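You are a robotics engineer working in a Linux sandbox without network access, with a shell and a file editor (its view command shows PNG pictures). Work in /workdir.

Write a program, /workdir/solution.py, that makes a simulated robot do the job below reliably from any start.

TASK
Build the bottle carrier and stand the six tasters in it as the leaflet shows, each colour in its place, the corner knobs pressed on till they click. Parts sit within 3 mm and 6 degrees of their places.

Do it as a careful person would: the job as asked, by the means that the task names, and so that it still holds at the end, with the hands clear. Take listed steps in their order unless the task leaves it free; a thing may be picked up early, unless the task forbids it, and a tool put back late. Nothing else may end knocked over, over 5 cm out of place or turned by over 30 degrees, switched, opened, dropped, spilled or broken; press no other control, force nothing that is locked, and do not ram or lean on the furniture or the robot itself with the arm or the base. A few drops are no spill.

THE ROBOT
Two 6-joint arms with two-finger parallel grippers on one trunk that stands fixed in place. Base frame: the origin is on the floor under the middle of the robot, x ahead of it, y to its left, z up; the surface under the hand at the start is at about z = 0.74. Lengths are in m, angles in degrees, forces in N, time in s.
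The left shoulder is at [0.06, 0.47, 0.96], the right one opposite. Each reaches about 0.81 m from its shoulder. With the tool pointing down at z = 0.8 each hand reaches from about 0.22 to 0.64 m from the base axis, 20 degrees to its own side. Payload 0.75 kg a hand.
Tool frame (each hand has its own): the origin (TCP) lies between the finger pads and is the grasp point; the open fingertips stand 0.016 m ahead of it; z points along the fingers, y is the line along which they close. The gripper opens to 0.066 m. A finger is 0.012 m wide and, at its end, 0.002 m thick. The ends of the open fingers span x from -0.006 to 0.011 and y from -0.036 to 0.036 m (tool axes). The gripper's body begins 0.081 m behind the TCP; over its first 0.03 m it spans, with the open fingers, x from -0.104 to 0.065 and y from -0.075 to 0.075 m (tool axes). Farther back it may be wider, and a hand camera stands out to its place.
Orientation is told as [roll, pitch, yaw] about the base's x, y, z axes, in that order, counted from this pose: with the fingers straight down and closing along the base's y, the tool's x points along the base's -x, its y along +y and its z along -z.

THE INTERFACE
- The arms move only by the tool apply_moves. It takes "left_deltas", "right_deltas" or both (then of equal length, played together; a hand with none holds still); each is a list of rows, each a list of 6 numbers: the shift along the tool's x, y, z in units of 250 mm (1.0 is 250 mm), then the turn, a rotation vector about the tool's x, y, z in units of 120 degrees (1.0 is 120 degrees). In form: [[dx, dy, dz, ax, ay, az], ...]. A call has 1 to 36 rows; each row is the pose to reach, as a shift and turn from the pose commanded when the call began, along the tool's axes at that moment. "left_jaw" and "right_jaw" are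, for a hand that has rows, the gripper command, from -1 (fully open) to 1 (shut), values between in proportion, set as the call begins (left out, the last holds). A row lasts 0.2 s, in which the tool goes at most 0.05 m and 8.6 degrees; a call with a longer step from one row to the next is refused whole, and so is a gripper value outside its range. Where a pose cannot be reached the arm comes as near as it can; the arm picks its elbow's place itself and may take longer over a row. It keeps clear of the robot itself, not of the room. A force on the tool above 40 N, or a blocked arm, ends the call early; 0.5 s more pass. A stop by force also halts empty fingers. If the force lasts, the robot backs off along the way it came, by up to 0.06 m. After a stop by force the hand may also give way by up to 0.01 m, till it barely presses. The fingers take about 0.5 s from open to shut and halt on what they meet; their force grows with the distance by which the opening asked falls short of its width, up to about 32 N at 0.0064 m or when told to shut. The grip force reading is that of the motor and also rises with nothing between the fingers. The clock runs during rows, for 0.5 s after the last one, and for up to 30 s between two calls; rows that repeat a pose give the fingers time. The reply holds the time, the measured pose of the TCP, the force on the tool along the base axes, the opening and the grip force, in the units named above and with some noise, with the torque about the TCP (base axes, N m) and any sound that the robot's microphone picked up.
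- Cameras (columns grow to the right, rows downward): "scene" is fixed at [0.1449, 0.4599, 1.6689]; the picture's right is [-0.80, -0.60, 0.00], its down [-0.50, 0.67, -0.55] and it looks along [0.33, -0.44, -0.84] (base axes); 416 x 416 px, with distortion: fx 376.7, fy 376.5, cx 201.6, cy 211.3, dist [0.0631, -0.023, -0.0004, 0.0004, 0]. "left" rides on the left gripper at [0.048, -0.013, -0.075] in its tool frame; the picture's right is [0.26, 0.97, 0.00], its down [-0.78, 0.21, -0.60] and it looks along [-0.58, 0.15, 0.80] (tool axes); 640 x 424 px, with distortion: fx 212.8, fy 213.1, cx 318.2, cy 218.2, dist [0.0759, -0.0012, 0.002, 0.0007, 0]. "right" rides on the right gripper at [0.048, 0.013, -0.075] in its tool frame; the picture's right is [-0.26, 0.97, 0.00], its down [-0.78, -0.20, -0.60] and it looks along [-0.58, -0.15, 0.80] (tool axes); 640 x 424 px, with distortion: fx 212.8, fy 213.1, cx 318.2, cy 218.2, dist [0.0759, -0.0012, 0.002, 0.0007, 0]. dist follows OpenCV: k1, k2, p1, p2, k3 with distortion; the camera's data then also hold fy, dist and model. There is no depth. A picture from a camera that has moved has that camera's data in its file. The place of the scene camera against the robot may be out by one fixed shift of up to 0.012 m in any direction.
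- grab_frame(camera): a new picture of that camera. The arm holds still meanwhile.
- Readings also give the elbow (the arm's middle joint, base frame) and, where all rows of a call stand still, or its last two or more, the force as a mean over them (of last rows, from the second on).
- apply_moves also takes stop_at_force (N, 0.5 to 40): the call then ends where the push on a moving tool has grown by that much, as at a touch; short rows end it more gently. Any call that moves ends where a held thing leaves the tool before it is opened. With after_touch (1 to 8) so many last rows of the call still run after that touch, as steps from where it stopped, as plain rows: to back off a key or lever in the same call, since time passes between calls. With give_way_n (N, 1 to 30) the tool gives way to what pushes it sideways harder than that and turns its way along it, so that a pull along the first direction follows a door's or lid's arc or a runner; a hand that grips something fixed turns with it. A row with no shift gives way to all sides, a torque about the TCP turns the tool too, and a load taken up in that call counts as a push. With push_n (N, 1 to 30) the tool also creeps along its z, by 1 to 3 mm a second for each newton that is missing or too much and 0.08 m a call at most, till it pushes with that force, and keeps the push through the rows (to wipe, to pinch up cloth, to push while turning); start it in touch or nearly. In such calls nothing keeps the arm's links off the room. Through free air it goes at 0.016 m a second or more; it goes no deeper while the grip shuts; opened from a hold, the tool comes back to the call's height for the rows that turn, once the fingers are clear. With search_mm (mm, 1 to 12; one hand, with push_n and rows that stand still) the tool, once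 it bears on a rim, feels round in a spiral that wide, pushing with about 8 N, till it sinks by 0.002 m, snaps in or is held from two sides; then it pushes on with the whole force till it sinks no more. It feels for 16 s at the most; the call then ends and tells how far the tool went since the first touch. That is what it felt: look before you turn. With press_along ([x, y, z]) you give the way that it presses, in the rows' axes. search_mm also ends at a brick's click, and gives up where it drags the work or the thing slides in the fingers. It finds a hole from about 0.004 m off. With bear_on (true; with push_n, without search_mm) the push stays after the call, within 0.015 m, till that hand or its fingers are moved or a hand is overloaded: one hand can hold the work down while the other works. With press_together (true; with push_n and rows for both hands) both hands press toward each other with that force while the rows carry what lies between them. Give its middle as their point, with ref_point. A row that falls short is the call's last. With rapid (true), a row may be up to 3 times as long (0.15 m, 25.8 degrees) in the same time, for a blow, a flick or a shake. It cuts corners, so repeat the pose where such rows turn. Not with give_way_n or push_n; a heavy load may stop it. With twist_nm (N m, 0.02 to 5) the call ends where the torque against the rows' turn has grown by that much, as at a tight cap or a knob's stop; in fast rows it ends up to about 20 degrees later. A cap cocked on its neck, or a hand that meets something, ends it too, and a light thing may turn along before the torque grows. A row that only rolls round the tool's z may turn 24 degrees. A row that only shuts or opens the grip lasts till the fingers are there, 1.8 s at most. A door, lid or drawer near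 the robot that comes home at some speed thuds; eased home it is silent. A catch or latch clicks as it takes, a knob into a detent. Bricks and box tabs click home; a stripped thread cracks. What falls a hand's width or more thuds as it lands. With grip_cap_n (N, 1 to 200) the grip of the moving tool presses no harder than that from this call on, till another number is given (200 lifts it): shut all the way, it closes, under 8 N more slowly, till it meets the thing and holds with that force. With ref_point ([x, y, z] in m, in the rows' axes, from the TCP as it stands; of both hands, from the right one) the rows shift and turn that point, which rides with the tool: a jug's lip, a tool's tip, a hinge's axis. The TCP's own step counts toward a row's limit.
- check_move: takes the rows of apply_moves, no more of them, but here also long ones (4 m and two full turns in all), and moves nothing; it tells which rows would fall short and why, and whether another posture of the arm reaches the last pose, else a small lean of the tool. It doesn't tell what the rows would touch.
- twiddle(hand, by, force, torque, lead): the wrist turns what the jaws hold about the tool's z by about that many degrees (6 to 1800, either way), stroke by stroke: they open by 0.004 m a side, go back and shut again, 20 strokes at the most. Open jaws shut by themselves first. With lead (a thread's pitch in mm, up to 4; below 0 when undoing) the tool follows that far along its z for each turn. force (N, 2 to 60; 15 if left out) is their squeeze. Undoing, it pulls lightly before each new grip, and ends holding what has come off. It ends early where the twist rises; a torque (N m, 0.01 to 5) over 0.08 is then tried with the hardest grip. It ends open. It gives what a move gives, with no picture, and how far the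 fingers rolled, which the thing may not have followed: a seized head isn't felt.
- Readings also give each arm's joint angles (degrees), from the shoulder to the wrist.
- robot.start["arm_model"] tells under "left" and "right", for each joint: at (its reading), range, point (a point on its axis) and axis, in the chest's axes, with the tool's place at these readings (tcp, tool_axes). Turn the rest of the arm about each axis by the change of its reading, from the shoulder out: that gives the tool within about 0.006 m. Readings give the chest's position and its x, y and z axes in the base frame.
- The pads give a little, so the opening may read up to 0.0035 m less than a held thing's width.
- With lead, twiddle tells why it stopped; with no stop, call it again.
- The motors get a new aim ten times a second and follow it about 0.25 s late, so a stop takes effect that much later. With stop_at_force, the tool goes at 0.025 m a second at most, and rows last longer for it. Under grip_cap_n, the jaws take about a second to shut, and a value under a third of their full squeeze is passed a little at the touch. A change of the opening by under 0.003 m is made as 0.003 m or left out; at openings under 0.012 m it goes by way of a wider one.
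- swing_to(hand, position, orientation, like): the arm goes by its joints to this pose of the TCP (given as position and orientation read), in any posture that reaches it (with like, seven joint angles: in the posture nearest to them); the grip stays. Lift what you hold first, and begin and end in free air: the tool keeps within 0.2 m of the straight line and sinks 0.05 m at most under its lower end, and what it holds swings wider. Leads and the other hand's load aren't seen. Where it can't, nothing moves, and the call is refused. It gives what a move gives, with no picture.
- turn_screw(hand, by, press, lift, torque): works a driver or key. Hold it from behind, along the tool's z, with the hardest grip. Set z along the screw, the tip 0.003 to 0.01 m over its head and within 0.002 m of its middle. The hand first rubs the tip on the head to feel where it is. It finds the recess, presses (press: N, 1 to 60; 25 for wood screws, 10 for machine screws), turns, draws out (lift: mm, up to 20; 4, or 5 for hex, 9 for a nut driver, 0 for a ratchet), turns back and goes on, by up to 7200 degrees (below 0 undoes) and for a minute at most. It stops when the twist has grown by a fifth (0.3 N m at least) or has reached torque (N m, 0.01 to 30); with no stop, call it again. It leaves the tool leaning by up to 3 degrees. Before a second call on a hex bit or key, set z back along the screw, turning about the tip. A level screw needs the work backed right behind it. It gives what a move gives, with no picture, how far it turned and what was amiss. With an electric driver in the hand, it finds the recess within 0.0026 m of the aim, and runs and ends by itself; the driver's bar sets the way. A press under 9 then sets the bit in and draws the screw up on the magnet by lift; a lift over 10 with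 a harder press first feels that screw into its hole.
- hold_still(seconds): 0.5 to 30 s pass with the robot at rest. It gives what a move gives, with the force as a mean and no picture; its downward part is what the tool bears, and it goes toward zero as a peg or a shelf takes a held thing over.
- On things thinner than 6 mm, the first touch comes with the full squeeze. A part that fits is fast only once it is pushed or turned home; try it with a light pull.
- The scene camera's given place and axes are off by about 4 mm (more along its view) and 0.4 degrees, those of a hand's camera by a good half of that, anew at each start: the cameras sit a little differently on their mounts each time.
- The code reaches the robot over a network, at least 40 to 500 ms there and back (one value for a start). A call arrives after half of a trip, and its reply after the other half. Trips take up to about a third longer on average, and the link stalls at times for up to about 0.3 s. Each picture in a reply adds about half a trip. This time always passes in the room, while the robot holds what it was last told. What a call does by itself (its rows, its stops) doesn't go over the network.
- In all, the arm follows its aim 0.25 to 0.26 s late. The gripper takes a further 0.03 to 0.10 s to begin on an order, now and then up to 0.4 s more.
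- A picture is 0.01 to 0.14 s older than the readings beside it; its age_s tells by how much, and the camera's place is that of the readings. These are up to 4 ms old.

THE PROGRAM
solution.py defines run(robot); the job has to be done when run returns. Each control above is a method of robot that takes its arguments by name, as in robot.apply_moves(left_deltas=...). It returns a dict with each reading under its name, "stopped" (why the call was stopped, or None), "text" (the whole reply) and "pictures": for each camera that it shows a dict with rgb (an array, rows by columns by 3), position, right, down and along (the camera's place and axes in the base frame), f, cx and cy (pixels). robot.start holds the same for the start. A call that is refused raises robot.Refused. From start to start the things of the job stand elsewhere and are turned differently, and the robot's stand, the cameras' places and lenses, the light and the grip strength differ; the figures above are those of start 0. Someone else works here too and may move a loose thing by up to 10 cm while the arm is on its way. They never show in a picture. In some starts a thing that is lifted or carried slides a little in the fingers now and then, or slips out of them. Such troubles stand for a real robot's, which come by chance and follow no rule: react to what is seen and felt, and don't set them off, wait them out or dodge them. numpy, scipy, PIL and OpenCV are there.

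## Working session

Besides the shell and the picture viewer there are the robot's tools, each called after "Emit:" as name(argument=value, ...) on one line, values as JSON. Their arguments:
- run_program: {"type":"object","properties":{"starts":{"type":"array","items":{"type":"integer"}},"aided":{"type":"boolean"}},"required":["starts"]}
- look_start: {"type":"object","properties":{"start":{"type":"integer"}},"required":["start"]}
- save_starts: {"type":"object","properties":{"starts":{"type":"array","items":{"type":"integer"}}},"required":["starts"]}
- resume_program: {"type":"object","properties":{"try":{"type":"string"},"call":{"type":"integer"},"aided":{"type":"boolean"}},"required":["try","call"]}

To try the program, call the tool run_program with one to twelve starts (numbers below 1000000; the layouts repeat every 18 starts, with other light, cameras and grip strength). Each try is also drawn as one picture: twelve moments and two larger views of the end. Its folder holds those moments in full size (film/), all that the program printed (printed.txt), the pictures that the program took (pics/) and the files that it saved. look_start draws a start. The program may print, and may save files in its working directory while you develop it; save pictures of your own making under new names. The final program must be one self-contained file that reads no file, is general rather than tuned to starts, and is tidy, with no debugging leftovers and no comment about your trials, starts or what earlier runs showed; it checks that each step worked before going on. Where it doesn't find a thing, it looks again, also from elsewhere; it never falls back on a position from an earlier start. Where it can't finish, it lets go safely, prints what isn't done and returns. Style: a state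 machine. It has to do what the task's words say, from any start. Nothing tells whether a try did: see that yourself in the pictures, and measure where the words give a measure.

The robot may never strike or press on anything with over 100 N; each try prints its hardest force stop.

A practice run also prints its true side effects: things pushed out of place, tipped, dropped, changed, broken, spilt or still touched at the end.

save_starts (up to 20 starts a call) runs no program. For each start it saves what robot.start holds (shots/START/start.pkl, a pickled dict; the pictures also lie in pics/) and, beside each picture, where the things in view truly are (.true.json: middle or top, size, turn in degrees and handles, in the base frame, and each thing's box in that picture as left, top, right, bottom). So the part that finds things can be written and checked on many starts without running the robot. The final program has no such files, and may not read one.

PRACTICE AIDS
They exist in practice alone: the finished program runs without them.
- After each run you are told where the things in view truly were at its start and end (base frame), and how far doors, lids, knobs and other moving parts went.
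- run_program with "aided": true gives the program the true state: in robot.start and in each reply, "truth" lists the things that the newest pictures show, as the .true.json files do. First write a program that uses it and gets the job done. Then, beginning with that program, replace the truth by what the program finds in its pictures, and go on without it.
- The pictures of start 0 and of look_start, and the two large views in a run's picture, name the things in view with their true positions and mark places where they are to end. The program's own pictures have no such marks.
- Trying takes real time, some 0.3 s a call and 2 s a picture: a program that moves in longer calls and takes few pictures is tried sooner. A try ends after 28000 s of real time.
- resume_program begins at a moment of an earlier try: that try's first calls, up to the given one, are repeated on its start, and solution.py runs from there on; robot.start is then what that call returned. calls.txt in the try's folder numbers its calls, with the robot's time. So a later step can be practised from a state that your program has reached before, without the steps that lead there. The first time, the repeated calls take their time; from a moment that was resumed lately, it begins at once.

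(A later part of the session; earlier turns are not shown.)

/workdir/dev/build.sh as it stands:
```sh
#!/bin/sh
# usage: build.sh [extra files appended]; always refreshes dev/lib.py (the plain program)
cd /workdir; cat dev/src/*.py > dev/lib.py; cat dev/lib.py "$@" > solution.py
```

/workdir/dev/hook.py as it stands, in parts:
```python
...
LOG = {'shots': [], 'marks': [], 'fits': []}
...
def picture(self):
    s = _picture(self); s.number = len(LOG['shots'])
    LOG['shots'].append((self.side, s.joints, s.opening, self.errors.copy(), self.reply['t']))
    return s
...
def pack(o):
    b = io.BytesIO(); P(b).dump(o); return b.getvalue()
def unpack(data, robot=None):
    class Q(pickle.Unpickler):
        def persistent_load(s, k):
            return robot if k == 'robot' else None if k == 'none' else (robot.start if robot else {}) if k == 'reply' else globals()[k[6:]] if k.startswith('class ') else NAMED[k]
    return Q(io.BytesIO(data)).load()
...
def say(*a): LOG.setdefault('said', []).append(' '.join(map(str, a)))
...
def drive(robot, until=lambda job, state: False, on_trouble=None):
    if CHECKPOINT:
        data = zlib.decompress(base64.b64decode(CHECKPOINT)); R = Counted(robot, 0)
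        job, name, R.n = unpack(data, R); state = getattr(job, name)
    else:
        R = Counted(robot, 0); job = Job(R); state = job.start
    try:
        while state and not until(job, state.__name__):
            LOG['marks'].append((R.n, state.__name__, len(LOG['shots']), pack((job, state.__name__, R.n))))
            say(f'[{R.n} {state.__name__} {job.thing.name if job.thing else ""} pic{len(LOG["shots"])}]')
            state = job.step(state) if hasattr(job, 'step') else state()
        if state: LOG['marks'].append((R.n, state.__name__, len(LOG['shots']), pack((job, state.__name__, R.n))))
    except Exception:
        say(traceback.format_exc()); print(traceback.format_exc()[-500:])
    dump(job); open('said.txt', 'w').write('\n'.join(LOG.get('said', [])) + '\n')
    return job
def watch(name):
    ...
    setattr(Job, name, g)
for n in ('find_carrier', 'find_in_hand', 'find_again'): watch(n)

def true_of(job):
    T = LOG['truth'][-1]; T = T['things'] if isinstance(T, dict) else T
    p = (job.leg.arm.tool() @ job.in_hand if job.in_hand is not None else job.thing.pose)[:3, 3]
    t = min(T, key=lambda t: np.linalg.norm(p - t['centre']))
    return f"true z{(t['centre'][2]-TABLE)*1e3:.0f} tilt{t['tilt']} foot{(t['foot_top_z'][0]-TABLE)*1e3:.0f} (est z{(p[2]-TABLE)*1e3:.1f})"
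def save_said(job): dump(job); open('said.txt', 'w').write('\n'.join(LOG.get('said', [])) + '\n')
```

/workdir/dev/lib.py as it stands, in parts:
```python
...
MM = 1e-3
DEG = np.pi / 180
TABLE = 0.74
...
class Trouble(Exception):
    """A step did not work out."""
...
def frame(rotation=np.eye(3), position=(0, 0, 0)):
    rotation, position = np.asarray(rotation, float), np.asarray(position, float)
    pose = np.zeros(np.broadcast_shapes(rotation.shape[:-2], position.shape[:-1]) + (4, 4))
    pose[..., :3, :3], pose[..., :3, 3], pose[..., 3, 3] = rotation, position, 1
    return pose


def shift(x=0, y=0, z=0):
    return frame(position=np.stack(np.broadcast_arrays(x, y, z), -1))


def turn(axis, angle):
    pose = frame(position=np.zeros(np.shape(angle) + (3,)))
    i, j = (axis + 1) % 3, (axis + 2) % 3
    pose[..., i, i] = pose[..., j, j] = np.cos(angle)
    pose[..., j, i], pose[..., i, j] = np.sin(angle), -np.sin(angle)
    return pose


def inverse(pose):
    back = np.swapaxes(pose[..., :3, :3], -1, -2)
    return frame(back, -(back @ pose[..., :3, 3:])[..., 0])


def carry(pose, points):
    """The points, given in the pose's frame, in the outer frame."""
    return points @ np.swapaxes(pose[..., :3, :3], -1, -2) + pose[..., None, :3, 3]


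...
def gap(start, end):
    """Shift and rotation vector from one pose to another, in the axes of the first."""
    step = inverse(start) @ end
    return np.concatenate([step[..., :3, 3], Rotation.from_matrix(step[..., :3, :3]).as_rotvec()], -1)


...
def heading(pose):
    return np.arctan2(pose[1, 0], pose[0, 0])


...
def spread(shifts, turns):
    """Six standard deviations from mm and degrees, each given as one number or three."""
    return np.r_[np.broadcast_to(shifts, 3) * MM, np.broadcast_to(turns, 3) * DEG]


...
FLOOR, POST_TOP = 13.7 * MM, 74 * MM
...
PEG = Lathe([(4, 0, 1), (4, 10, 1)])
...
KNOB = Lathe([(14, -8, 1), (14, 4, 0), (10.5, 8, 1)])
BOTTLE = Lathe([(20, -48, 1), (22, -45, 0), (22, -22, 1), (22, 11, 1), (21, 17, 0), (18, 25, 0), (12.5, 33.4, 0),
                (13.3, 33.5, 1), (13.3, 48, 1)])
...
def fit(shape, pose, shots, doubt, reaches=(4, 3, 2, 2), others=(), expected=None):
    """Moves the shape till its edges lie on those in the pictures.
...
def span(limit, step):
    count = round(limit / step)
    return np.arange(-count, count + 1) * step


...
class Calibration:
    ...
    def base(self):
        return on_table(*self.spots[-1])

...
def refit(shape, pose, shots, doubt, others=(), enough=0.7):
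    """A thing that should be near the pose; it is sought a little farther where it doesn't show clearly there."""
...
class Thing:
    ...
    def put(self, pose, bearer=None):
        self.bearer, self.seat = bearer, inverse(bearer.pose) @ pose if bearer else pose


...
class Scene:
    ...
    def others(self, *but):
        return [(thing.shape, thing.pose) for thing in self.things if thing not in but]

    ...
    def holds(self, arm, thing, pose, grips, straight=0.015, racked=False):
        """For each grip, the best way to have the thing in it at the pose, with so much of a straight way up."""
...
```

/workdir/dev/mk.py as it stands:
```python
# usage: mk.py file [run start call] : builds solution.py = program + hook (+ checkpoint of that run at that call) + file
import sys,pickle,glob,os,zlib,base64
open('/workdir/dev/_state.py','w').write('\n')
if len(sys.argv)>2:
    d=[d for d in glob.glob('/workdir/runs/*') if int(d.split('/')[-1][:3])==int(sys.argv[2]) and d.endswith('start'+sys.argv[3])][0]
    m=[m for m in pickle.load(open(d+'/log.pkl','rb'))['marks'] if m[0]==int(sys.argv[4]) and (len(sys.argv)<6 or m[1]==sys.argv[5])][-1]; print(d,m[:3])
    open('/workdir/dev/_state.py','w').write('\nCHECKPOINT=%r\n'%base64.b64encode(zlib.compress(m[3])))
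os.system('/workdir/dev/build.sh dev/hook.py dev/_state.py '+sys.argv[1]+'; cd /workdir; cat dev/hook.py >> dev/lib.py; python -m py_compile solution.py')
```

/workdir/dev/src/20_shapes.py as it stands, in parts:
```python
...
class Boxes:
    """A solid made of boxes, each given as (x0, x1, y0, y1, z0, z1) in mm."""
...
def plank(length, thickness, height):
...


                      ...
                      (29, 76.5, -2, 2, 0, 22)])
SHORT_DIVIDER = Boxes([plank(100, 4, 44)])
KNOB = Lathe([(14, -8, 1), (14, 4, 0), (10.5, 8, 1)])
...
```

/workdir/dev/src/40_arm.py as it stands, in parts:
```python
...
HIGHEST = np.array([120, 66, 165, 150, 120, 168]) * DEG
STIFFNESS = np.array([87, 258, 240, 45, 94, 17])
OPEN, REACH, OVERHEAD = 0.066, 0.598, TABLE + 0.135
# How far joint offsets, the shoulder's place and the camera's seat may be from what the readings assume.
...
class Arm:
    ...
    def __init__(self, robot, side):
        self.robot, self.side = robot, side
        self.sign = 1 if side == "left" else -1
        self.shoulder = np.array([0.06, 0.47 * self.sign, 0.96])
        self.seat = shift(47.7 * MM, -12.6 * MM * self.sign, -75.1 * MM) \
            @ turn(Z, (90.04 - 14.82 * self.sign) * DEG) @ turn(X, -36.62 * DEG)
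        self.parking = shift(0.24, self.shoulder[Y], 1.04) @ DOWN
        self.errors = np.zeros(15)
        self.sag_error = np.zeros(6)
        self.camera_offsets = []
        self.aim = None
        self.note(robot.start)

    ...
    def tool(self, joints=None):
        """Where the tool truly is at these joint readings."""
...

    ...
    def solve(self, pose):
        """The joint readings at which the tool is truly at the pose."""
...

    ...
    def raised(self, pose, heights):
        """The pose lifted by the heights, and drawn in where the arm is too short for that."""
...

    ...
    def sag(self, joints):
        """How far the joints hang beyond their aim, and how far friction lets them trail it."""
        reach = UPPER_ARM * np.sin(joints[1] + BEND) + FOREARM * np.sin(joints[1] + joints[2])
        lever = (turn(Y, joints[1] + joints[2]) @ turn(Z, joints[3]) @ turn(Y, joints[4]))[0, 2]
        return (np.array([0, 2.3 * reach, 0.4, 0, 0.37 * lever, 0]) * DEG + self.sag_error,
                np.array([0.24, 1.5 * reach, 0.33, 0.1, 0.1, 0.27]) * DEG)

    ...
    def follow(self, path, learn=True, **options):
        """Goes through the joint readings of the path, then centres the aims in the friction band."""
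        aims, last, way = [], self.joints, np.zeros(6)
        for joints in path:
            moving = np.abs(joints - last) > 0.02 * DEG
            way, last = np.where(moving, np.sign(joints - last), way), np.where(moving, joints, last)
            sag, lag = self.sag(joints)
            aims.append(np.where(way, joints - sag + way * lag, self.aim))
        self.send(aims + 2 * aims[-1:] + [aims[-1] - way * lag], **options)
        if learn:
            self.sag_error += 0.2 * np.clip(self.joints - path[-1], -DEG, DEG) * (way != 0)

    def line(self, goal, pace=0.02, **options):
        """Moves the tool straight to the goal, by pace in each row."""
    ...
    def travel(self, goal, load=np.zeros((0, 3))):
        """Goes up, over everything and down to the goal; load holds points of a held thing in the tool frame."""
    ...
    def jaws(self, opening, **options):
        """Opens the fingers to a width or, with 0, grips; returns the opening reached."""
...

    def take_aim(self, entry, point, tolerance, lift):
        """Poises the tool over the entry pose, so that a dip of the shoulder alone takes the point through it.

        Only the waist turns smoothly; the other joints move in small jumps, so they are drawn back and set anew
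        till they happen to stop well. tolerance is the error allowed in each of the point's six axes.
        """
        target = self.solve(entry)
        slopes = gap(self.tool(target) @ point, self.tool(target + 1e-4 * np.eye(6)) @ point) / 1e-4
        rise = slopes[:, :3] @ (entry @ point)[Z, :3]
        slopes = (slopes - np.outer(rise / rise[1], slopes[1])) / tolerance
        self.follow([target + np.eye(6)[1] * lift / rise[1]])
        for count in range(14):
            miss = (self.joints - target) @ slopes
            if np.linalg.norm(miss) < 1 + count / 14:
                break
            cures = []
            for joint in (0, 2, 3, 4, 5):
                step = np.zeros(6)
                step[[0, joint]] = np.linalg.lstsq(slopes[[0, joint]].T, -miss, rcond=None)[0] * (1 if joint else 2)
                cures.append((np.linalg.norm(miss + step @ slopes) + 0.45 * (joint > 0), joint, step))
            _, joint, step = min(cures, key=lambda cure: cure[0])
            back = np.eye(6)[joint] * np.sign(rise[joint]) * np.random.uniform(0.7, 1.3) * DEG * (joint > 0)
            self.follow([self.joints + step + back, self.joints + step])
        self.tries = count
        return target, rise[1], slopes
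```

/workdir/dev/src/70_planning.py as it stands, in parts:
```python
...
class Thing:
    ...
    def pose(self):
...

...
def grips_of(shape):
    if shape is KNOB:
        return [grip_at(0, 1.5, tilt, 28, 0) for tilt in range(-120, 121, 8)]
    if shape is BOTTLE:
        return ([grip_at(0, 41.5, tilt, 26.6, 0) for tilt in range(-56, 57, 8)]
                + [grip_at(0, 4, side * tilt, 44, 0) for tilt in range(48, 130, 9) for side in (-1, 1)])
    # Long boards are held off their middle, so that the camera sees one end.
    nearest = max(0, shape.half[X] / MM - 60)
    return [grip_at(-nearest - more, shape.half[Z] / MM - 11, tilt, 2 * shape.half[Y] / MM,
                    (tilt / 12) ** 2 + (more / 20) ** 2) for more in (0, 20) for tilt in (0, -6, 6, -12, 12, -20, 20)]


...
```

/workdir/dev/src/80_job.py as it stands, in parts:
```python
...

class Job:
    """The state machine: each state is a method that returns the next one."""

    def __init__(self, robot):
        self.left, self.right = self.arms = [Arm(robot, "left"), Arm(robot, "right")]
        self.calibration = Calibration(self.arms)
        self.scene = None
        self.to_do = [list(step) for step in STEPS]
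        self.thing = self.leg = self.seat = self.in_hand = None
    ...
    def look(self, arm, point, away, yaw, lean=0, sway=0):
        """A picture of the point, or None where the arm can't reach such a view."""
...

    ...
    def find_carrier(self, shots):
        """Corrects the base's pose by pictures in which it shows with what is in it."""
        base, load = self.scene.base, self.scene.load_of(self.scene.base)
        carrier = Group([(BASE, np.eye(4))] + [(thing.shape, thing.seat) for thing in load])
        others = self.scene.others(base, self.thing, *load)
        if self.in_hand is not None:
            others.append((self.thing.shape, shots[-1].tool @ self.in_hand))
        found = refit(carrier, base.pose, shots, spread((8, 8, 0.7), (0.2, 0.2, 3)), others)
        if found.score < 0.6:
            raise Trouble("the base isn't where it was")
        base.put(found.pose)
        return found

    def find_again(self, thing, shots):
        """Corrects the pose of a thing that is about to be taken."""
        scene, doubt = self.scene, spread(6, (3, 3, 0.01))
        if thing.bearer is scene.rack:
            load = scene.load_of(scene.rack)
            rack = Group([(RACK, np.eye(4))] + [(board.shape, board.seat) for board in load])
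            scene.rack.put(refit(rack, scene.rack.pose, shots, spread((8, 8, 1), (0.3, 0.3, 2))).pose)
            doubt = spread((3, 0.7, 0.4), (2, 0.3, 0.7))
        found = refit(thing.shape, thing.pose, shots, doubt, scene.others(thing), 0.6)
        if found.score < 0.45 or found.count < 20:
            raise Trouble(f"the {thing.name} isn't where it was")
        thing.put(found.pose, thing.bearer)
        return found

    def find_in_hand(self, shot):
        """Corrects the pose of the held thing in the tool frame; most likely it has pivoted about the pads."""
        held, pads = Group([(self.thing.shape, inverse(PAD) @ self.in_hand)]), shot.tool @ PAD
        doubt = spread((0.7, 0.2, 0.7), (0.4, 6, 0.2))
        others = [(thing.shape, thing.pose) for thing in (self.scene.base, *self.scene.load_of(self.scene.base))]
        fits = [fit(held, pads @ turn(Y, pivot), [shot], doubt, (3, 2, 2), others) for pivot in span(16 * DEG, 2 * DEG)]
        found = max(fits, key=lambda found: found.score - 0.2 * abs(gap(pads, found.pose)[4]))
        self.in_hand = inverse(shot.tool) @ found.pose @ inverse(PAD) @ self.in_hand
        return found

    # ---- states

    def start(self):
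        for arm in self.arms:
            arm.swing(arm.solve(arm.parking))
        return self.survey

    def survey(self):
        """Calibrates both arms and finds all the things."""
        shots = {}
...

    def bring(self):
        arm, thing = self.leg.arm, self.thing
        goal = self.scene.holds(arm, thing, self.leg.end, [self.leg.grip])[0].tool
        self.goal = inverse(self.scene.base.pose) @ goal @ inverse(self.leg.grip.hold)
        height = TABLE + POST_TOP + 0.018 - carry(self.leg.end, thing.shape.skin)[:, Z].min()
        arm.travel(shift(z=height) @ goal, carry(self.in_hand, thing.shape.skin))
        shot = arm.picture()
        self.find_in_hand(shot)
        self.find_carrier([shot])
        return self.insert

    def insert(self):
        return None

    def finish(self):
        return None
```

```bash
cd /workdir
python - <<'E'
p='dev/src/40_arm.py'; s=open(p).read()
a=s.index('    def take_aim')
s=s[:a]+'''    def crossing(self, entry, point):
        """How the joints' errors show at a point of the tool, once the shoulder has dipped it to the entry's height.

        Returns the joints at the entry pose, how the point rises with each, and its six errors for each.
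        """
        target = self.solve(entry)
        slopes = gap(self.tool(target) @ point, self.tool(target + 1e-4 * np.eye(6)) @ point) / 1e-4
        rise = slopes[:, :3] @ (entry @ point)[Z, :3]
        return target, rise, slopes - np.outer(rise / rise[1], slopes[1])

    def poised(self, entry, point, tolerance):
        target, _, slopes = self.crossing(entry, point)
        return np.linalg.norm((self.joints - target) @ slopes / tolerance) < 1

    def take_aim(self, entry, point, tolerance, lift):
        """Poises the tool over the entry pose, so that a dip of the shoulder alone takes the point through it.

        Only the waist turns smoothly; the other joints move in small jumps, so they are drawn back and set anew
        till they happen to stop well. tolerance is the error allowed in each of the point's six axes.
        """
        target, rise, slopes = self.crossing(entry, point)
        slopes, joint_axes = slopes / tolerance, np.eye(6)
        above = target + joint_axes[1] * lift / rise[1]
        if np.abs(self.joints - above).max() > 0.6 * DEG:
            self.follow([above + joint_axes[1] * 4 * MM / rise[1], above])
        for count in range(12):
            miss = (self.joints - target) @ slopes
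            if np.linalg.norm(miss) < 1 + count / 24:
                return
            cures = []
            for joint in (0, 2, 3, 4, 5):
                free = sorted({0, joint})
                step = np.linalg.lstsq(slopes[free].T, -miss, rcond=None)[0] @ joint_axes[free]
                cures.append((np.linalg.norm(miss + step @ slopes) + 0.45 * (joint > 0), joint, step))
            _, joint, step = min(cures, key=lambda cure: cure[0])
            back = joint_axes[joint] * np.sign(rise[joint]) * CHANCE.uniform(0.7, 1.3) * DEG * (joint > 0)
            self.follow([self.joints + step + back, self.joints + step])

    def dip(self, depth, point):
        """Lowers a point of the tool by the shoulder alone."""
        rise = self.crossing(self.tool(), point)[1][1]
        self.follow(self.joints - np.outer(np.linspace(0, depth, 6)[1:] / rise, np.eye(6)[1]), learn=False)
'''
s=s.replace('''        self.sag_error = np.zeros(6)
''','''        self.sag_error, self.lag_error = np.zeros((2, 6))
''')
s=s.replace('''np.array([0.24, 1.5 * reach, 0.33, 0.1, 0.1, 0.27]) * DEG)''','''np.array([0.24, 1.5 * reach, 0.33, 0.1, 0.1, 0.27]) * DEG + self.lag_error)''')
s=s.replace('''            self.sag_error += 0.2 * np.clip(self.joints - path[-1], -DEG, DEG) * (way != 0)
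''','''            miss = np.clip(self.joints - path[-1], -0.5 * DEG, 0.5 * DEG)
            self.sag_error += 0.15 * miss * np.abs(way)
            self.lag_error -= 0.07 * miss * way
''')
s=s.replace('''STIFFNESS = np.array([87, 258, 240, 45, 94, 17])
''','''CHANCE = np.random.default_rng(0)
''')
open(p,'w').write(s)

p='dev/src/80_job.py'; s=open(p).read()
a=s.index('    def bring(self)')
s=s[:a]+'''    def bring(self):
        """Carries the thing to above its place."""
        arm, thing = self.leg.arm, self.thing
        goal = self.scene.holds(arm, thing, self.leg.end, [self.leg.grip])[0].tool
        self.goal = inverse(self.scene.base.pose) @ goal @ inverse(self.leg.grip.hold)
        self.attempts, self.offset = 0, np.eye(4)
        arm.travel(shift(z=0.022) @ self.entry @ inverse(self.in_hand), carry(self.in_hand, thing.shape.skin))
        self.observe()
        return self.aim

    def aim(self):
        arm, fitting = self.leg.arm, self.fitting
        for _ in range(4):
            arm.take_aim(self.entry @ inverse(self.in_hand), self.foot, fitting.tolerance, fitting.lift)
            self.observe()
            if arm.poised(self.entry @ inverse(self.in_hand), self.foot, 1.7 * fitting.tolerance):
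                break
        return self.dip

    def dip(self):
        """Sets the thing into the mouth of its place; lifts it again if it sits up on the rim."""
        arm = self.leg.arm
        before = arm.joints
        arm.dip(self.height_over(self.entry).mean() + 9 * MM, self.foot)
        self.observe()
        if self.height_over(self.entry).max() < -2.5 * MM:
            return self.lower
        arm.follow([before], learn=False)
        self.try_again(f"the {self.thing.name} doesn't enter its place")
        return self.aim

    def lower(self):
        """Lets the thing down till it stands on its seat; eases it up again where it catches."""
        arm = self.leg.arm
        for _ in range(8):
            goal = self.scene.base.pose @ self.goal @ self.offset
            height = self.height_over(goal)
            if height.max() < 1.5 * MM and height.min() < 0.8 * MM:
                return self.release
            step = min(height.mean() + 2.5 * MM, 24 * MM)
            arm.line(shift(z=height.mean() - step) @ goal @ inverse(self.in_hand), pace=0.004, learn=False)
            self.observe()
            if self.height_over(goal).max() > max(height.max() - 0.3 * step, 1.5 * MM):
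                arm.line(shift(z=self.height_over(goal).max() + 6 * MM) @ goal @ inverse(self.in_hand), learn=False)
                self.try_again(f"the {self.thing.name} doesn't go down")
        return self.lower

    def release(self):
        arm, thing = self.leg.arm, self.thing
        thing.put(self.scene.base.pose @ self.goal, self.scene.base)
        arm.jaws(self.leg.grip.width + 12 * MM)
        self.in_hand = None
        arm.line(arm.raised(arm.tool(), max(0.03, TABLE + 0.115 - arm.tool()[Z, 3])), pace=0.01)
        arm.jaws(OPEN)
        return self.check

    def check(self):
        """Looks whether the thing sits where it belongs."""
        arm, thing = self.leg.arm, self.thing
        shots = [arm.picture()]
        self.find_carrier(shots)
        found = self.find_again(thing, shots)
        thing.put(self.scene.base.pose @ self.goal, self.scene.base)
        self.to_do[0].pop(0)
        return self.choose

    def finish(self):
        return None
'''
s=s.replace('''    # ---- states
''','''    def observe(self):
        """Looks at the held thing and at the carrier under it."""
        shot = self.leg.arm.picture()
        self.find_carrier([shot])
        self.find_in_hand(shot)

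    # ---- the held thing and its place

    @property
    def fitting(self):
        return fitting_of(self.thing.shape)

    @property
    def foot(self):
        """The middle of the held thing's underside, in the tool frame."""
        return self.in_hand @ shift(z=-self.thing.shape.half[Z])

    @property
    def entry(self):
        """The held thing's pose as it meets the mouth of its place."""
        above = self.fitting.rim + self.thing.shape.half[Z] - self.goal[Z, 3]
        return self.scene.base.pose @ self.goal @ shift(z=above) @ self.offset

    def height_over(self, pose):
        """How much higher than at the pose the two ends of the held thing's underside are."""
        half = self.thing.shape.half
        ends = np.array([[-half[X], 0, -half[Z]], [half[X], 0, -half[Z]]])
        return carry(inverse(pose) @ self.leg.arm.tool() @ self.in_hand, ends)[:, Z] + half[Z]

    def try_again(self, complaint):
        """Counts a failed attempt, and shifts the next one a little in case the pictures mislead."""
        self.attempts += 1
        if self.attempts > 10:
            raise Trouble(complaint)
        self.offset = shift(*CHANCE.uniform(-1, 1, 2) * min(self.attempts - 1, 4) * 0.3 * MM)
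        self.observe()

    # ---- states
''')
s=s.replace('''class Job:''','''Fitting = namedtuple("Fitting", "rim lift tolerance")


def fitting_of(shape):
    """At what height a thing meets its place, from how far above that it is aimed, and how well."""
    if shape is KNOB:
        return Fitting(POST_TOP + PEG.half[Z], 6 * MM, spread((0.5, 0.5, 99), (2, 2, 99)))
    if shape is BOTTLE:
        return Fitting(POST_TOP, 15 * MM, spread((1, 1, 99), (2, 2, 99)))
    return Fitting(POST_TOP, 14 * MM, spread((0.45, 0.5, 99), (1.5, 1, 0.5 * MM / shape.half[X] / DEG)))


class Job:''')
s=s.replace('''        found = refit(thing.shape, thing.pose, shots, doubt, scene.others(thing), 0.6)''','''        elif thing.bearer is scene.base:
            doubt = spread(2, 2)
        found = refit(thing.shape, thing.pose, shots, doubt, scene.others(thing), 0.6)''')
s=s.replace("others = self.scene.others(base, self.thing, *load)","others = self.scene.others(base, self.thing, *load)")
open(p,'w').write(s)
p='dev/hook.py'; s=open(p).read()
s=s.replace('''for n in ('find_carrier', 'find_in_hand', 'find_again'): watch(n)''','''for n in ('find_again',): watch(n)
def keep(name):
    f = getattr(Job, name)
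    def g(job, *a):
        r = f(job, *a); LOG[name] = r; return r
    setattr(Job, name, g)
keep('find_carrier'); keep('find_in_hand')
_observe = Job.observe
def observe(job):
    b0, h0 = job.scene.base.pose, job.in_hand
    _observe(job); a = job.leg.arm
    e = gap(job.scene.base.pose @ job.goal @ shift(z=-job.thing.shape.half[Z]), a.tool() @ job.foot) * U
    LOG.setdefault('obs', {})[len(LOG['shots']) - 1] = pack(job)
    say(f'  pic{len(LOG["shots"])-1} n{a.robot.n}', e.round(1), f"B{LOG['find_carrier'].score:.2f}", (gap(b0, job.scene.base.pose) * U)[[0, 1, 5]].round(1), f"H{LOG['find_in_hand'].score:.2f}", (gap(h0, job.in_hand) * U)[[0, 2, 4]].round(1), 'F', a.reply[a.side + '_wrist_force'][2], true_of(job) if LOG['truth'][-1] else '')
Job.observe = observe''')
s=s.replace("return f\"true z{(t['centre'][2]-TABLE)*1e3:.0f} tilt{t['tilt']} foot{(t['foot_top_z'][0]-TABLE)*1e3:.0f} (est z{(p[2]-TABLE)*1e3:.1f})\"","return f\"T dz{(t['centre'][2]-p[2])*1e3:.0f} t{t['tilt']}\" if np.linalg.norm(p - t['centre']) < .02 else ''")
s=s.replace('''        job, name, R.n = unpack(data, R); state = getattr(job, name)
''','''        job, name, R.n = unpack(data, R); state = getattr(job, name)
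        for a in job.arms: a.__dict__.setdefault('lag_error', np.zeros(6))
''')
open(p,'w').write(s)
E
cat > dev/x_boards.py <<'E'
def run(robot):
    drive(robot,lambda j,s:s=='choose' and [t for t in j.to_do if t][0][0][0]=='knob')
E
python dev/mk.py dev/x_boards.py 19 0 100 choose
```

```text
/workdir/runs/019_start0 (100, 'choose', 42)
```

Emit:
resume_program(try="runs/019_start0", call=100, aided=true)

```text
start 0: the program crashed; ended at 489 s after 76 calls; force stops 0; side effects: carrier end1 is still touched; picture: runs/023_start0/film.png
truly, at the start (base frame, m): carrier base middle [0.419, 0.043, 0.782], turned 22.0 degrees; side slat middle [0.332, 0.337, 0.765], turned -90.0 degrees; side slat middle [0.368, 0.337, 0.765], turned -90.0 degrees; side slat middle [0.404, 0.337, 0.765], turned -90.0 degrees; side slat middle [0.44, 0.337, 0.765], turned -90.0 degrees; long divider middle [0.476, 0.337, 0.772], turned -90.0 degrees; short divider middle [0.512, 0.336, 0.772], turned -90.0 degrees; short divider middle [0.548, 0.336, 0.772], turned -90.0 degrees; end board middle [0.584, 0.336, 0.78], turned -90.0 degrees; end board middle [0.62, 0.336, 0.78], turned -90.0 degrees; berry taster bottle middle [0.625, -0.239, 0.788], turned 167.0 degrees; ginger taster bottle middle [0.465, -0.302, 0.798], turned 130.0 degrees; lime taster bottle middle [0.544, -0.379, 0.798], turned 40.0 degrees; lime taster bottle middle [0.425, -0.23, 0.798], turned -108.0 degrees; ginger taster bottle middle [0.621, -0.387, 0.788], turned -149.0 degrees; berry taster bottle middle [0.286, -0.166, 0.788], turned 64.0 degrees
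truly, at the end (base frame, m): carrier base middle [0.352, 0.049, 0.787], turned 59.0 degrees; side slat middle [0.332, 0.337, 0.765], turned -90.0 degrees; side slat middle [0.368, 0.337, 0.765], turned -90.0 degrees; side slat middle [0.404, 0.337, 0.765], turned -90.0 degrees; side slat middle [0.44, 0.337, 0.765], turned -90.0 degrees; long divider middle [0.476, 0.337, 0.772], turned -90.0 degrees; short divider middle [0.512, 0.336, 0.772], turned -90.0 degrees; short divider middle [0.548, 0.336, 0.772], turned -90.0 degrees; end board middle [0.394, 0.117, 0.789], turned -32.0 degrees; end board middle [0.31, -0.02, 0.793], turned 149.0 degrees; berry taster bottle middle [0.625, -0.239, 0.788], turned 167.0 degrees; ginger taster bottle middle [0.465, -0.302, 0.798], turned 130.0 degrees; lime taster bottle middle [0.544, -0.379, 0.798], turned 40.0 degrees; lime taster bottle middle [0.425, -0.23, 0.798], turned -108.0 degrees; ginger taster bottle middle [0.621, -0.387, 0.788], turned -149.0 degrees; berry taster bottle middle [0.286, -0.166, 0.788], turned 64.0 degrees
ion.py", line 1400, in try_again
    self.observe()
    ~~~~~~~~~~~~^^
  File "solution.py", line 1643, in observe
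    _observe(job); a = job.leg.arm
    ~~~~~~~~^^^^^
  File "solution.py", line 1368, in observe
    self.find_carrier([shot])
    ~~~~~~~~~~~~~~~~~^^^^^^^^
  File "solution.py", line 1637, in g
    r = f(job, *a); LOG[name] = r; return r
  File "solution.py", line 1335, in find_carrier
    raise Trouble("the base isn't where it was")
<run_path>.Trouble: the base isn't where it was

Traceback (most recent call last):
  File "solution.py", line 1658, in run
    drive(robot,lambda j,s:s=='choose' and [t for t in j.to_do if t][0][0][0]=='knob')
    ~~~~~^^^^^^^^^^^^^^^^^^^^^^^^^^^^^^^^^^^^^^^^^^^^^^^^^^^^^^^^^^^^^^^^^^^^^^^^^^^^^
  File "solution.py", line 1622, in drive
    dump(job); open('said.txt', 'w').write('\n'.join(LOG.get('said', [])) + '\n')
    ~~~~^^^^^
  File "solution.py", line 1599, in dump
    pickle.dump(LOG, open('log.pkl', 'wb'))
    ~~~~~~~~~~~^^^^^^^^^^^^^^^^^^^^^^^^^^^^
_pickle.PicklingError: Can't pickle <class '<run_path>.Fit'>: import of module '<run_path>' failed
```

```bash
cd /workdir; cat $(ls -d runs/* | tail -1)/said.txt | tr -s ' ' | sed 's/\[ /[/g' | cut -c1-130 | head -150
```

```text
cat: runs/023_start0/said.txt: No such file or directory
```

```bash
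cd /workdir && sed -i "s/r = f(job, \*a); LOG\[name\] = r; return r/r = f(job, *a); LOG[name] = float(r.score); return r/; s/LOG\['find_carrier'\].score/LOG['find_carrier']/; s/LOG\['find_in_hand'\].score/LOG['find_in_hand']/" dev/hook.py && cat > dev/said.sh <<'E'
#!/bin/sh
# said.sh [run-glob]
cd /workdir; cat $(ls -d runs/${1:-*}* | tail -1)/said.txt | tr -s ' ' | sed 's/\[ /[/g; s/ \]/]/g; s/-0\. /0 /g; s/\. / /g; s/\.\]/]/g' | cut -c1-140
E
chmod +x dev/said.sh; python dev/mk.py dev/x_boards.py 19 0 100 choose
```

```text
/workdir/runs/019_start0 (100, 'choose', 42)
```

Emit:
resume_program(try="runs/019_start0", call=100, aided=true)

```text
start 0: the program ran to its end; ended at 487 s after 73 calls; force stops 0; side effects: carrier end1 is still touched; picture: runs/024_start0/film.png
truly, at the start (base frame, m): carrier base middle [0.419, 0.043, 0.782], turned 22.0 degrees; side slat middle [0.332, 0.337, 0.765], turned -90.0 degrees; side slat middle [0.368, 0.337, 0.765], turned -90.0 degrees; side slat middle [0.404, 0.337, 0.765], turned -90.0 degrees; side slat middle [0.44, 0.337, 0.765], turned -90.0 degrees; long divider middle [0.476, 0.337, 0.772], turned -90.0 degrees; short divider middle [0.512, 0.336, 0.772], turned -90.0 degrees; short divider middle [0.548, 0.336, 0.772], turned -90.0 degrees; end board middle [0.584, 0.336, 0.78], turned -90.0 degrees; end board middle [0.62, 0.336, 0.78], turned -90.0 degrees; berry taster bottle middle [0.625, -0.239, 0.788], turned 167.0 degrees; ginger taster bottle middle [0.465, -0.302, 0.798], turned 130.0 degrees; lime taster bottle middle [0.544, -0.379, 0.798], turned 40.0 degrees; lime taster bottle middle [0.425, -0.23, 0.798], turned -108.0 degrees; ginger taster bottle middle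 [0.621, -0.387, 0.788], turned -149.0 degrees; berry taster bottle middle [0.286, -0.166, 0.788], turned 64.0 degrees
truly, at the end (base frame, m): carrier base middle [0.364, 0.038, 0.782], turned 61.0 degrees; side slat middle [0.33, 0.337, 0.765], turned -90.0 degrees; side slat middle [0.366, 0.337, 0.765], turned -90.0 degrees; side slat middle [0.402, 0.337, 0.765], turned -90.0 degrees; side slat middle [0.438, 0.337, 0.765], turned -90.0 degrees; long divider middle [0.474, 0.337, 0.772], turned -90.0 degrees; short divider middle [0.51, 0.337, 0.772], turned -90.0 degrees; short divider middle [0.546, 0.336, 0.772], turned -90.0 degrees; end board middle [0.403, 0.107, 0.784], turned -29.0 degrees; end board middle [0.325, -0.033, 0.784], turned 151.0 degrees; berry taster bottle middle [0.625, -0.239, 0.788], turned 167.0 degrees; ginger taster bottle middle [0.465, -0.302, 0.798], turned 130.0 degrees; lime taster bottle middle [0.544, -0.379, 0.798], turned 40.0 degrees; lime taster bottle middle [0.425, -0.23, 0.798], turned -108.0 degrees; ginger taster bottle middle [0.621, -0.387, 0.788], turned -149.0 degrees; berry taster bottle middle [0.286, -0.166, 0.788], turned 64.0 degrees
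 else state()
                                                         ~~~~~^^
  File "solution.py", line 1535, in lower
    arm.line(shift(z=self.height_over(goal).max() + 6 * MM) @ goal @ inverse(self.in_hand), learn=False)
    ~~~~~~~~^^^^^^^^^^^^^^^^^^^^^^^^^^^^^^^^^^^^^^^^^^^^^^^^^^^^^^^^^^^^^^^^^^^^^^^^^^^^^^^^^^^^^^^^^^^^
  File "solution.py", line 674, in line
    raise Trouble(f"the {self.side} arm can't reach along the line")
<run_path>.Trouble: the left arm can't reach along the line
```

```bash
cd /workdir; dev/said.sh | head -120
```

```text
[100 choose pic0]
[100 pick end board pic0]
 find_again pic0 0.97 107 [-0.6 0.1 -0.9 0.1 0.3 -0.2]
 find_again pic1 0.95 224 [0.2 0.2 -0.2 0.1 0 -0.1]
[111 bring end board pic2]
 pic2 n113 [1.9 1.4 84.1 0.1 -1.4 -0] B0.94 [0 -0.2 -0] H0.91 [0.1 0.1 -1.4] F -0.9 T dz0 t0
[113 aim end board pic3]
 pic3 n118 [3.3 -1.6 74.9 -0.4 -0.4 0.1] B0.95 [-0.2 0 -0] H0.92 [-0.4 -0.1 1.1] F -1.5 T dz1 t1
 pic4 n120 [3.3 -1.5 71.9 -0.5 -1.3 0.2] B0.93 [-0.4 0 -0] H0.91 [0 0.1 -0] F -0.7 T dz0 t1
[120 dip end board pic5]
 pic5 n122 [-1.5 0.3 54.5 0.1 0.9 -0.2] B0.89 [0.2 -0.6 0.3] H0.90 [0 0.1 0.1] F -1.5 T dz1 t1
[122 lower end board pic6]
 pic6 n124 [-1.3 -0.5 31.9 0.2 2 0.2] B0.92 [-0.6 0.3 -0.3] H0.89 [-0.5 -0.2 1.8] F -0.3 T dz1 t0
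 pic7 n126 [2.8 -0.1 9 -0.1 -2.7 0.3] B0.78 [0.1 0 -0.1] H0.80 [0.7 0.2 -2.8] F -0.3 T dz1 t1
 pic8 n128 [0.1 -0.3 0.9 0.1 0.3 0.5] B0.85 [-0.2 0.4 -0.3] H0.71 [-0.1 0.2 0.7] F 0.6 T dz0 t1
[128 release end board pic9]
[131 check end board pic9]
 find_again pic9 0.91 109 [-0.7 0.4 -0.9 0.7 -0.5 -0.5]
[132 choose end board pic10]
[132 pick end board pic10]
 find_again pic10 0.91 143 [0.1 -0.6 -0.4 0.2 0 -0]
 find_again pic11 0.89 219 [0 0.1 0 -0.4 -0.1 0.1]
[143 bring end board pic12]
 pic12 n145 [0.5 -0.8 80 0.2 0.2 0] B0.89 [-0.1 -0.1 -0.1] H0.95 [0.5 0 0.1] F 1.1 T dz1 t0
[145 aim end board pic13]
 pic13 n155 [2.2 -1.3 72.7 -0.8 -1 0.1] B0.92 [-0.3 0 -0] H0.92 [0 0.1 -0] F -1.1 T dz1 t1
[155 dip end board pic14]
 pic14 n157 [-0.5 0.4 55.3 -0.3 0.9 0.3] B0.84 [-0.6 -0.5 -0.2] H0.87 [0 0.2 0.3] F -0.5 T dz0 t1
[157 lower end board pic15]
 pic15 n159 [-0.6 -0.4 33.2 -0.2 0.2 -0] B0.87 [0.2 0.5 0.3] H0.88 [-0.3 -0.2 0.5] F -0.5 T dz1 t0
 pic16 n161 [-0.7 -0.3 10.9 -0.1 0 -0.2] B0.81 [0.3 0.2 0.2] H0.75 [-0.6 0 0.2] F -2.0 T dz1 t1
 pic17 n163 [3.3 0 0.9 0.3 -4.1 -0.2] B0.73 [0.6 0.5 0.3] H0.76 [1.3 0.3 -3.9] F 1.0 T dz1 t0
 pic18 n165 [-0.3 0.1 1.3 0.2 -0.3 -0.4] B0.85 [1.2 0.6 0.3] H0.78 [-0.5 0.1 -0.1] F 1.0 T dz1 t1
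 pic19 n167 [-2.6 -0.1 0.9 0.1 1.7 -0.2] B0.85 [0.1 0.2 0.1] H0.75 [-0.8 -0.1 1.9] F -1.6 T dz1 t1
 pic20 n169 [3.6 -0.1 9.2 0.1 -6.5 -0.4] B0.83 [-0.2 0.3 0.2] H0.70 [1.9 0.1 -6.3] F -1.1 T dz1 t1
 pic21 n171 [-1.3 -0.2 3.6 0 0.9 -0.4] B0.88 [0.7 0.7 0.3] H0.73 [-0.1 -0.3 1.2] F 0.7 T dz1 t1
 pic22 n173 [5.6 -0.2 -1 0 -6.9 -0.1] B0.89 [0.2 0.2 0.2] H0.69 [2.2 0 -6.8] F 1.7 T dz1 t0
Traceback (most recent call last):
 File "solution.py", line 1618, in drive
 state = job.step(state) if hasattr(job, 'step') else state()
 ~~~~~^^
 File "solution.py", line 1535, in lower
 arm.line(shift(z=self.height_over(goal).max() + 6 * MM) @ goal @ inverse(self.in_hand), learn=False)
 ~~~~~~~~^^^^^^^^^^^^^^^^^^^^^^^^^^^^^^^^^^^^^^^^^^^^^^^^^^^^^^^^^^^^^^^^^^^^^^^^^^^^^^^^^^^^^^^^^^^^
 File "solution.py", line 674, in line
 raise Trouble(f"the {self.side} arm can't reach along the line")
<run_path>.Trouble: the left arm can't reach along the line
```

```bash
cd /workdir && python - <<'E'
p='dev/src/80_job.py'; s=open(p).read()
s=s.replace('''        fits = [fit(held, pads @ turn(Y, pivot), [shot], doubt, (3, 2, 2), others) for pivot in span(16 * DEG, 2 * DEG)]
        found = max(fits, key=lambda found: found.score - 0.2 * abs(gap(pads, found.pose)[4]))
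''','''        found = max((fit(held, pads @ turn(Y, pivot), [shot], doubt, (3, 2, 2), others, pads)
                     for pivot in span(16 * DEG, 2 * DEG)),
                    key=lambda found: found.score - min(abs(gap(pads, found.pose)[4]) / DEG, 4) / 100)
''')
s=s.replace("doubt = spread((0.7, 0.2, 0.7), (0.4, 6, 0.2))","doubt = spread((0.7, 0.2, 0.7), (0.4, 4, 0.2))")
a=s.index('    def lower(self)'); b=s.index('    def release(self)')
s=s[:a]+'''    def lower(self):
        """Lets the thing down till it stands on its seat; eases it up again where it catches."""
        arm, goal = self.leg.arm, self.scene.base.pose @ self.goal @ self.offset
        for beyond in (1 * MM, 2.5 * MM):
            arm.line(shift(z=-beyond) @ goal @ inverse(self.in_hand), pace=0.004, learn=False)
            if self.height_over(goal).mean() < 0.7 * MM:
                break
        self.observe()
        if self.height_over(goal).mean() < 1.5 * MM:
            return self.release
        arm.line(shift(z=self.height_over(goal).mean() + 6 * MM) @ goal @ inverse(self.in_hand), learn=False)
        self.try_again(f"the {self.thing.name} doesn't go down")
        return self.lower

'''+s[b:]
s=s.replace('''        shots = [arm.picture()]
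        self.find_carrier(shots)
        found = self.find_again(thing, shots)
''','''        shots = [self.look(arm, thing.pose[:3, 3], 0.14, heading(thing.pose) + turn * DEG) for turn in (60,)]
        self.find_carrier(shots)
        found = self.find_again(thing, shots)
''')
open(p,'w').write(s)
p='dev/src/20_shapes.py'; s=open(p).read()
s=s.replace("SHORT_DIVIDER = Boxes([plank(100, 4, 44)])","SHORT_DIVIDER = Boxes([(-50, 50, -2, 2, 0, 22), (-50, -2.7, -2, 2, -22, 0), (2.7, 50, -2, 2, -22, 0)])")
open(p,'w').write(s)
p='dev/src/70_planning.py'; s=open(p).read()
s=s.replace("for more in (0, 20) for tilt","for more in (0, 12, 20) for tilt")
open(p,'w').write(s)
E
python dev/mk.py dev/x_boards.py 19 0 100 choose
```

```text
/workdir/runs/019_start0 (100, 'choose', 42)
```

Emit:
resume_program(try="runs/019_start0", call=100, aided=true)

```text
start 0: the program ran to its end; ended at 507 s after 93 calls; force stops 0; side effects: carrier end0 is still touched; picture: runs/025_start0/film.png
truly, at the start (base frame, m): carrier base middle [0.419, 0.043, 0.782], turned 22.0 degrees; side slat middle [0.332, 0.337, 0.765], turned -90.0 degrees; side slat middle [0.368, 0.337, 0.765], turned -90.0 degrees; side slat middle [0.404, 0.337, 0.765], turned -90.0 degrees; side slat middle [0.44, 0.337, 0.765], turned -90.0 degrees; long divider middle [0.476, 0.337, 0.772], turned -90.0 degrees; short divider middle [0.512, 0.336, 0.772], turned -90.0 degrees; short divider middle [0.548, 0.336, 0.772], turned -90.0 degrees; end board middle [0.584, 0.336, 0.78], turned -90.0 degrees; end board middle [0.62, 0.336, 0.78], turned -90.0 degrees; berry taster bottle middle [0.625, -0.239, 0.788], turned 167.0 degrees; ginger taster bottle middle [0.465, -0.302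, 0.798], turned 130.0 degrees; lime taster bottle middle [0.544, -0.379, 0.798], turned 40.0 degrees; lime taster bottle middle [0.425, -0.23, 0.798], turned -108.0 degrees; ginger taster bottle middle [0.621, -0.387, 0.788], turned -149.0 degrees; berry taster bottle middle [0.286, -0.166, 0.788], turned 64.0 degrees
truly, at the end (base frame, m): carrier base middle [0.355, 0.052, 0.782], turned 62.0 degrees; side slat middle [0.331, 0.337, 0.765], turned -90.0 degrees; side slat middle [0.367, 0.337, 0.765], turned -90.0 degrees; side slat middle [0.403, 0.337, 0.765], turned -90.0 degrees; side slat middle [0.439, 0.337, 0.765], turned -90.0 degrees; long divider middle [0.475, 0.337, 0.772], turned -90.0 degrees; short divider middle [0.511, 0.337, 0.772], turned -90.0 degrees; short divider middle [0.547, 0.336, 0.772], turned -90.0 degrees; end board middle [0.393, 0.123, 0.788], turned -28.0 degrees; end board middle [0.619, 0.336, 0.78], turned -90.0 degrees; berry taster bottle middle [0.625, -0.239, 0.788], turned 167.0 degrees; ginger taster bottle middle [0.465, -0.302, 0.798], turned 130.0 degrees; lime taster bottle middle [0.544, -0.379, 0.798], turned 40.0 degrees; lime taster bottle middle [0.425, -0.23, 0.798], turned -108.0 degrees; ginger taster bottle middle [0.621, -0.387, 0.788], turned -149.0 degrees; berry taster bottle middle [0.286, -0.166, 0.788], turned 64.0 degrees
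Traceback (most recent call last):
  File "solution.py", line 1617, in drive
    state = job.step(state) if hasattr(job, 'step') else state()
                                                         ~~~~~^^
  File "solution.py", line 1535, in lower
    self.try_again(f"the {self.thing.name} doesn't go down")
    ~~~~~~~~~~~~~~^^^^^^^^^^^^^^^^^^^^^^^^^^^^^^^^^^^^^^^^^^
  File "solution.py", line 1399, in try_again
    raise Trouble(complaint)
<run_path>.Trouble: the end board doesn't go down
```

```bash
cd /workdir; dev/said.sh | grep -v 'choose\|bring\|release\|pick' | head -150
```

```text
 find_again pic0 0.97 103 [-0.7 0.1 -0.9 0 0.3 -0.2]
 find_again pic1 0.94 222 [0.2 0.2 -0.2 0.3 0 -0.2]
 pic2 n110 [0 1.9 81.9 -0.1 0.4 -0] B0.94 [0.1 -0.2 0] H0.75 [0.3 -0.5 0.1] F -0.6 T dz-6 t0
[110 aim end board pic3]
 pic3 n122 [3.5 -0.7 74 -0.4 -0.5 0] B0.92 [0 -0.3 -0.1] H0.77 [-0.2 -0.2 1] F -0.8 T dz-5 t2
[122 dip end board pic4]
 pic4 n124 [5.2 -0.7 56.7 0.7 -10.6 -0.4] B0.82 [-0.1 0.3 0.2] H0.79 [4.2 0.5 -12.2] F 1.7 T dz-4 t11
 pic5 n126 [11.7 -2.1 74 0.2 -14.4 0.9] B0.81 [-1 1.3 -1] H0.98 [0.8 -0.7 -1.6] F -0.6 T dz-4 t13
[126 aim end board pic6]
 pic6 n129 [3.7 -0.9 78.6 -0.5 -1.2 0.3] B0.94 [0.2 0.5 -0.3] H0.85 [-0.1 -0.3 0.4] F -0.2 T dz-4 t1
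 pic7 n142 [3.1 -1 73.5 -0.5 -0.8 0.1] B0.94 [-0.1 0.2 -0] H0.82 [-0.2 -0.3 0.7] F -0.8 T dz-4 t1
[142 dip end board pic8]
 pic8 n144 [-0.6 0.4 54.1 0 1.1 -0.4] B0.90 [-0.2 -1.3 0.6] H0.86 [0 -0.2 -0.3] F 0.3 T dz-4 t1
[144 lower end board pic9]
 pic9 n147 [2.8 0.1 4.6 0.4 -1.7 -0] B0.73 [-0.1 -0.3 0.1] H0.76 [0.5 0.2 -1.9] F 5.8 T dz-3 t0
 pic10 n149 [4.6 -0.7 10.4 0.6 -2.2 -0.5] B0.81 [-0.3 -2 0.7] H0.74 [0.7 -0.1 -2.5] F -2.8 T dz-3 t2
[149 lower end board pic11]
 pic11 n152 [2 -0.7 4.2 -0.5 -0.5 0.1] B0.90 [0.1 -0.1 -0] H0.71 [0.2 0.2 -0.4] F 5.6 T dz-3 t1
 pic12 n154 [4 -0.3 9 0 -3.1 0] B0.81 [-0.2 -1.3 0.2] H0.73 [1.4 -0.2 -3.3] F -1.3 T dz-3 t1
[154 lower end board pic13]
 pic13 n157 [5 -0.4 4.7 -0.1 -3.1 0.1] B0.80 [-0.2 -0.1 -0] H0.70 [1.1 0.1 -3] F 7.6 T dz-2 t1
 pic14 n159 [7.3 -1.3 8.3 -0.1 -1.8 -0.7] B0.71 [-1.8 -3.6 1] H0.70 [0.7 -0.1 -1.8] F -4.1 T dz-2 t3
[159 lower end board pic15]
 pic15 n162 [0.4 -0.6 3.1 -0.1 1.2 0.3] B0.91 [0.6 -0.2 -0.4] H0.79 [-1 -0.1 1.9] F 2.5 T dz-2 t1
 pic16 n164 [1.4 -0.3 9.1 0 -0.7 0.2] B0.84 [-0.7 -0.5 0.2] H0.71 [0.3 -0.2 -0.9] F -0.8 T dz-2 t1
[164 lower end board pic17]
 pic17 n167 [1.2 -0.3 3.5 -0.2 1 0.2] B0.81 [0 0 -0] H0.77 [-0.6 -0.1 1.1] F 5.7 T dz-2 t1
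 pic18 n169 [0.7 -0.4 11.1 0.1 0.4 0.1] B0.84 [-0.2 -0.2 0.1] H0.71 [0.1 -0.1 0.2] F -0.1 T dz-1 t1
[169 lower end board pic19]
 pic19 n172 [3.3 -0.3 3.4 -0.2 -2.2 0] B0.84 [0.1 -0.2 0] H0.72 [0.8 0.1 -1.6] F 4.8 T dz-2 t1
 pic20 n174 [1.9 -0.9 8 0.2 1.7 -0.1] B0.85 [-1.9 -3.7 0.3] H0.73 [-1 0 1.6] F -1.8 T dz-3 t2
[174 lower end board pic21]
 pic21 n177 [0.1 -0.4 4 0 1.1 0.1] B0.85 [0.3 0.2 -0.1] H0.74 [-0.6 0 1.5] F 3.4 T dz-2 t1
 pic22 n179 [0.9 -0.3 8.5 0.1 0.1 -0.1] B0.86 [-0.4 -0.8 0.4] H0.72 [-0.3 0 0] F -0.3 T dz-1 t1
[179 lower end board pic23]
 pic23 n182 [1.3 -0.5 4 -0.1 0.6 -0.1] B0.84 [-0.1 0 -0] H0.73 [-0.2 0 0.8] F 3.5 T dz-2 t1
 pic24 n184 [0.6 -0.4 6 -0.1 0.1 0.1] B0.83 [-0.5 -0.3 0.2] H0.73 [0.2 0 -0.1] F -2.0 T dz-1 t1
[184 lower end board pic25]
 pic25 n187 [0.8 -0.3 3.4 0 1.1 0] B0.82 [-0.1 -0.3 0.1] H0.72 [-0.4 0 1] F 5.5 T dz-1 t1
 pic26 n189 [0.3 -0.4 7.2 0.2 1.1 0.1] B0.82 [0.2 0.4 -0.1] H0.68 [-0.4 0 0.9] F -1.7 T dz-1 t1
[189 lower end board pic27]
 pic27 n192 [0.9 -0.6 3.8 0.1 1.3 -0] B0.84 [-0.3 0.1 -0] H0.73 [-0.5 0 1.6] F 5.9 T dz-1 t1
Traceback (most recent call last):
 File "solution.py", line 1617, in drive
 state = job.step(state) if hasattr(job, 'step') else state()
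 ~~~~~^^
 File "solution.py", line 1535, in lower
 self.try_again(f"the {self.thing.name} doesn't go down")
 ~~~~~~~~~~~~~~^^^^^^^^^^^^^^^^^^^^^^^^^^^^^^^^^^^^^^^^^^
 File "solution.py", line 1399, in try_again
 raise Trouble(complaint)
<run_path>.Trouble: the end board doesn't go down
```

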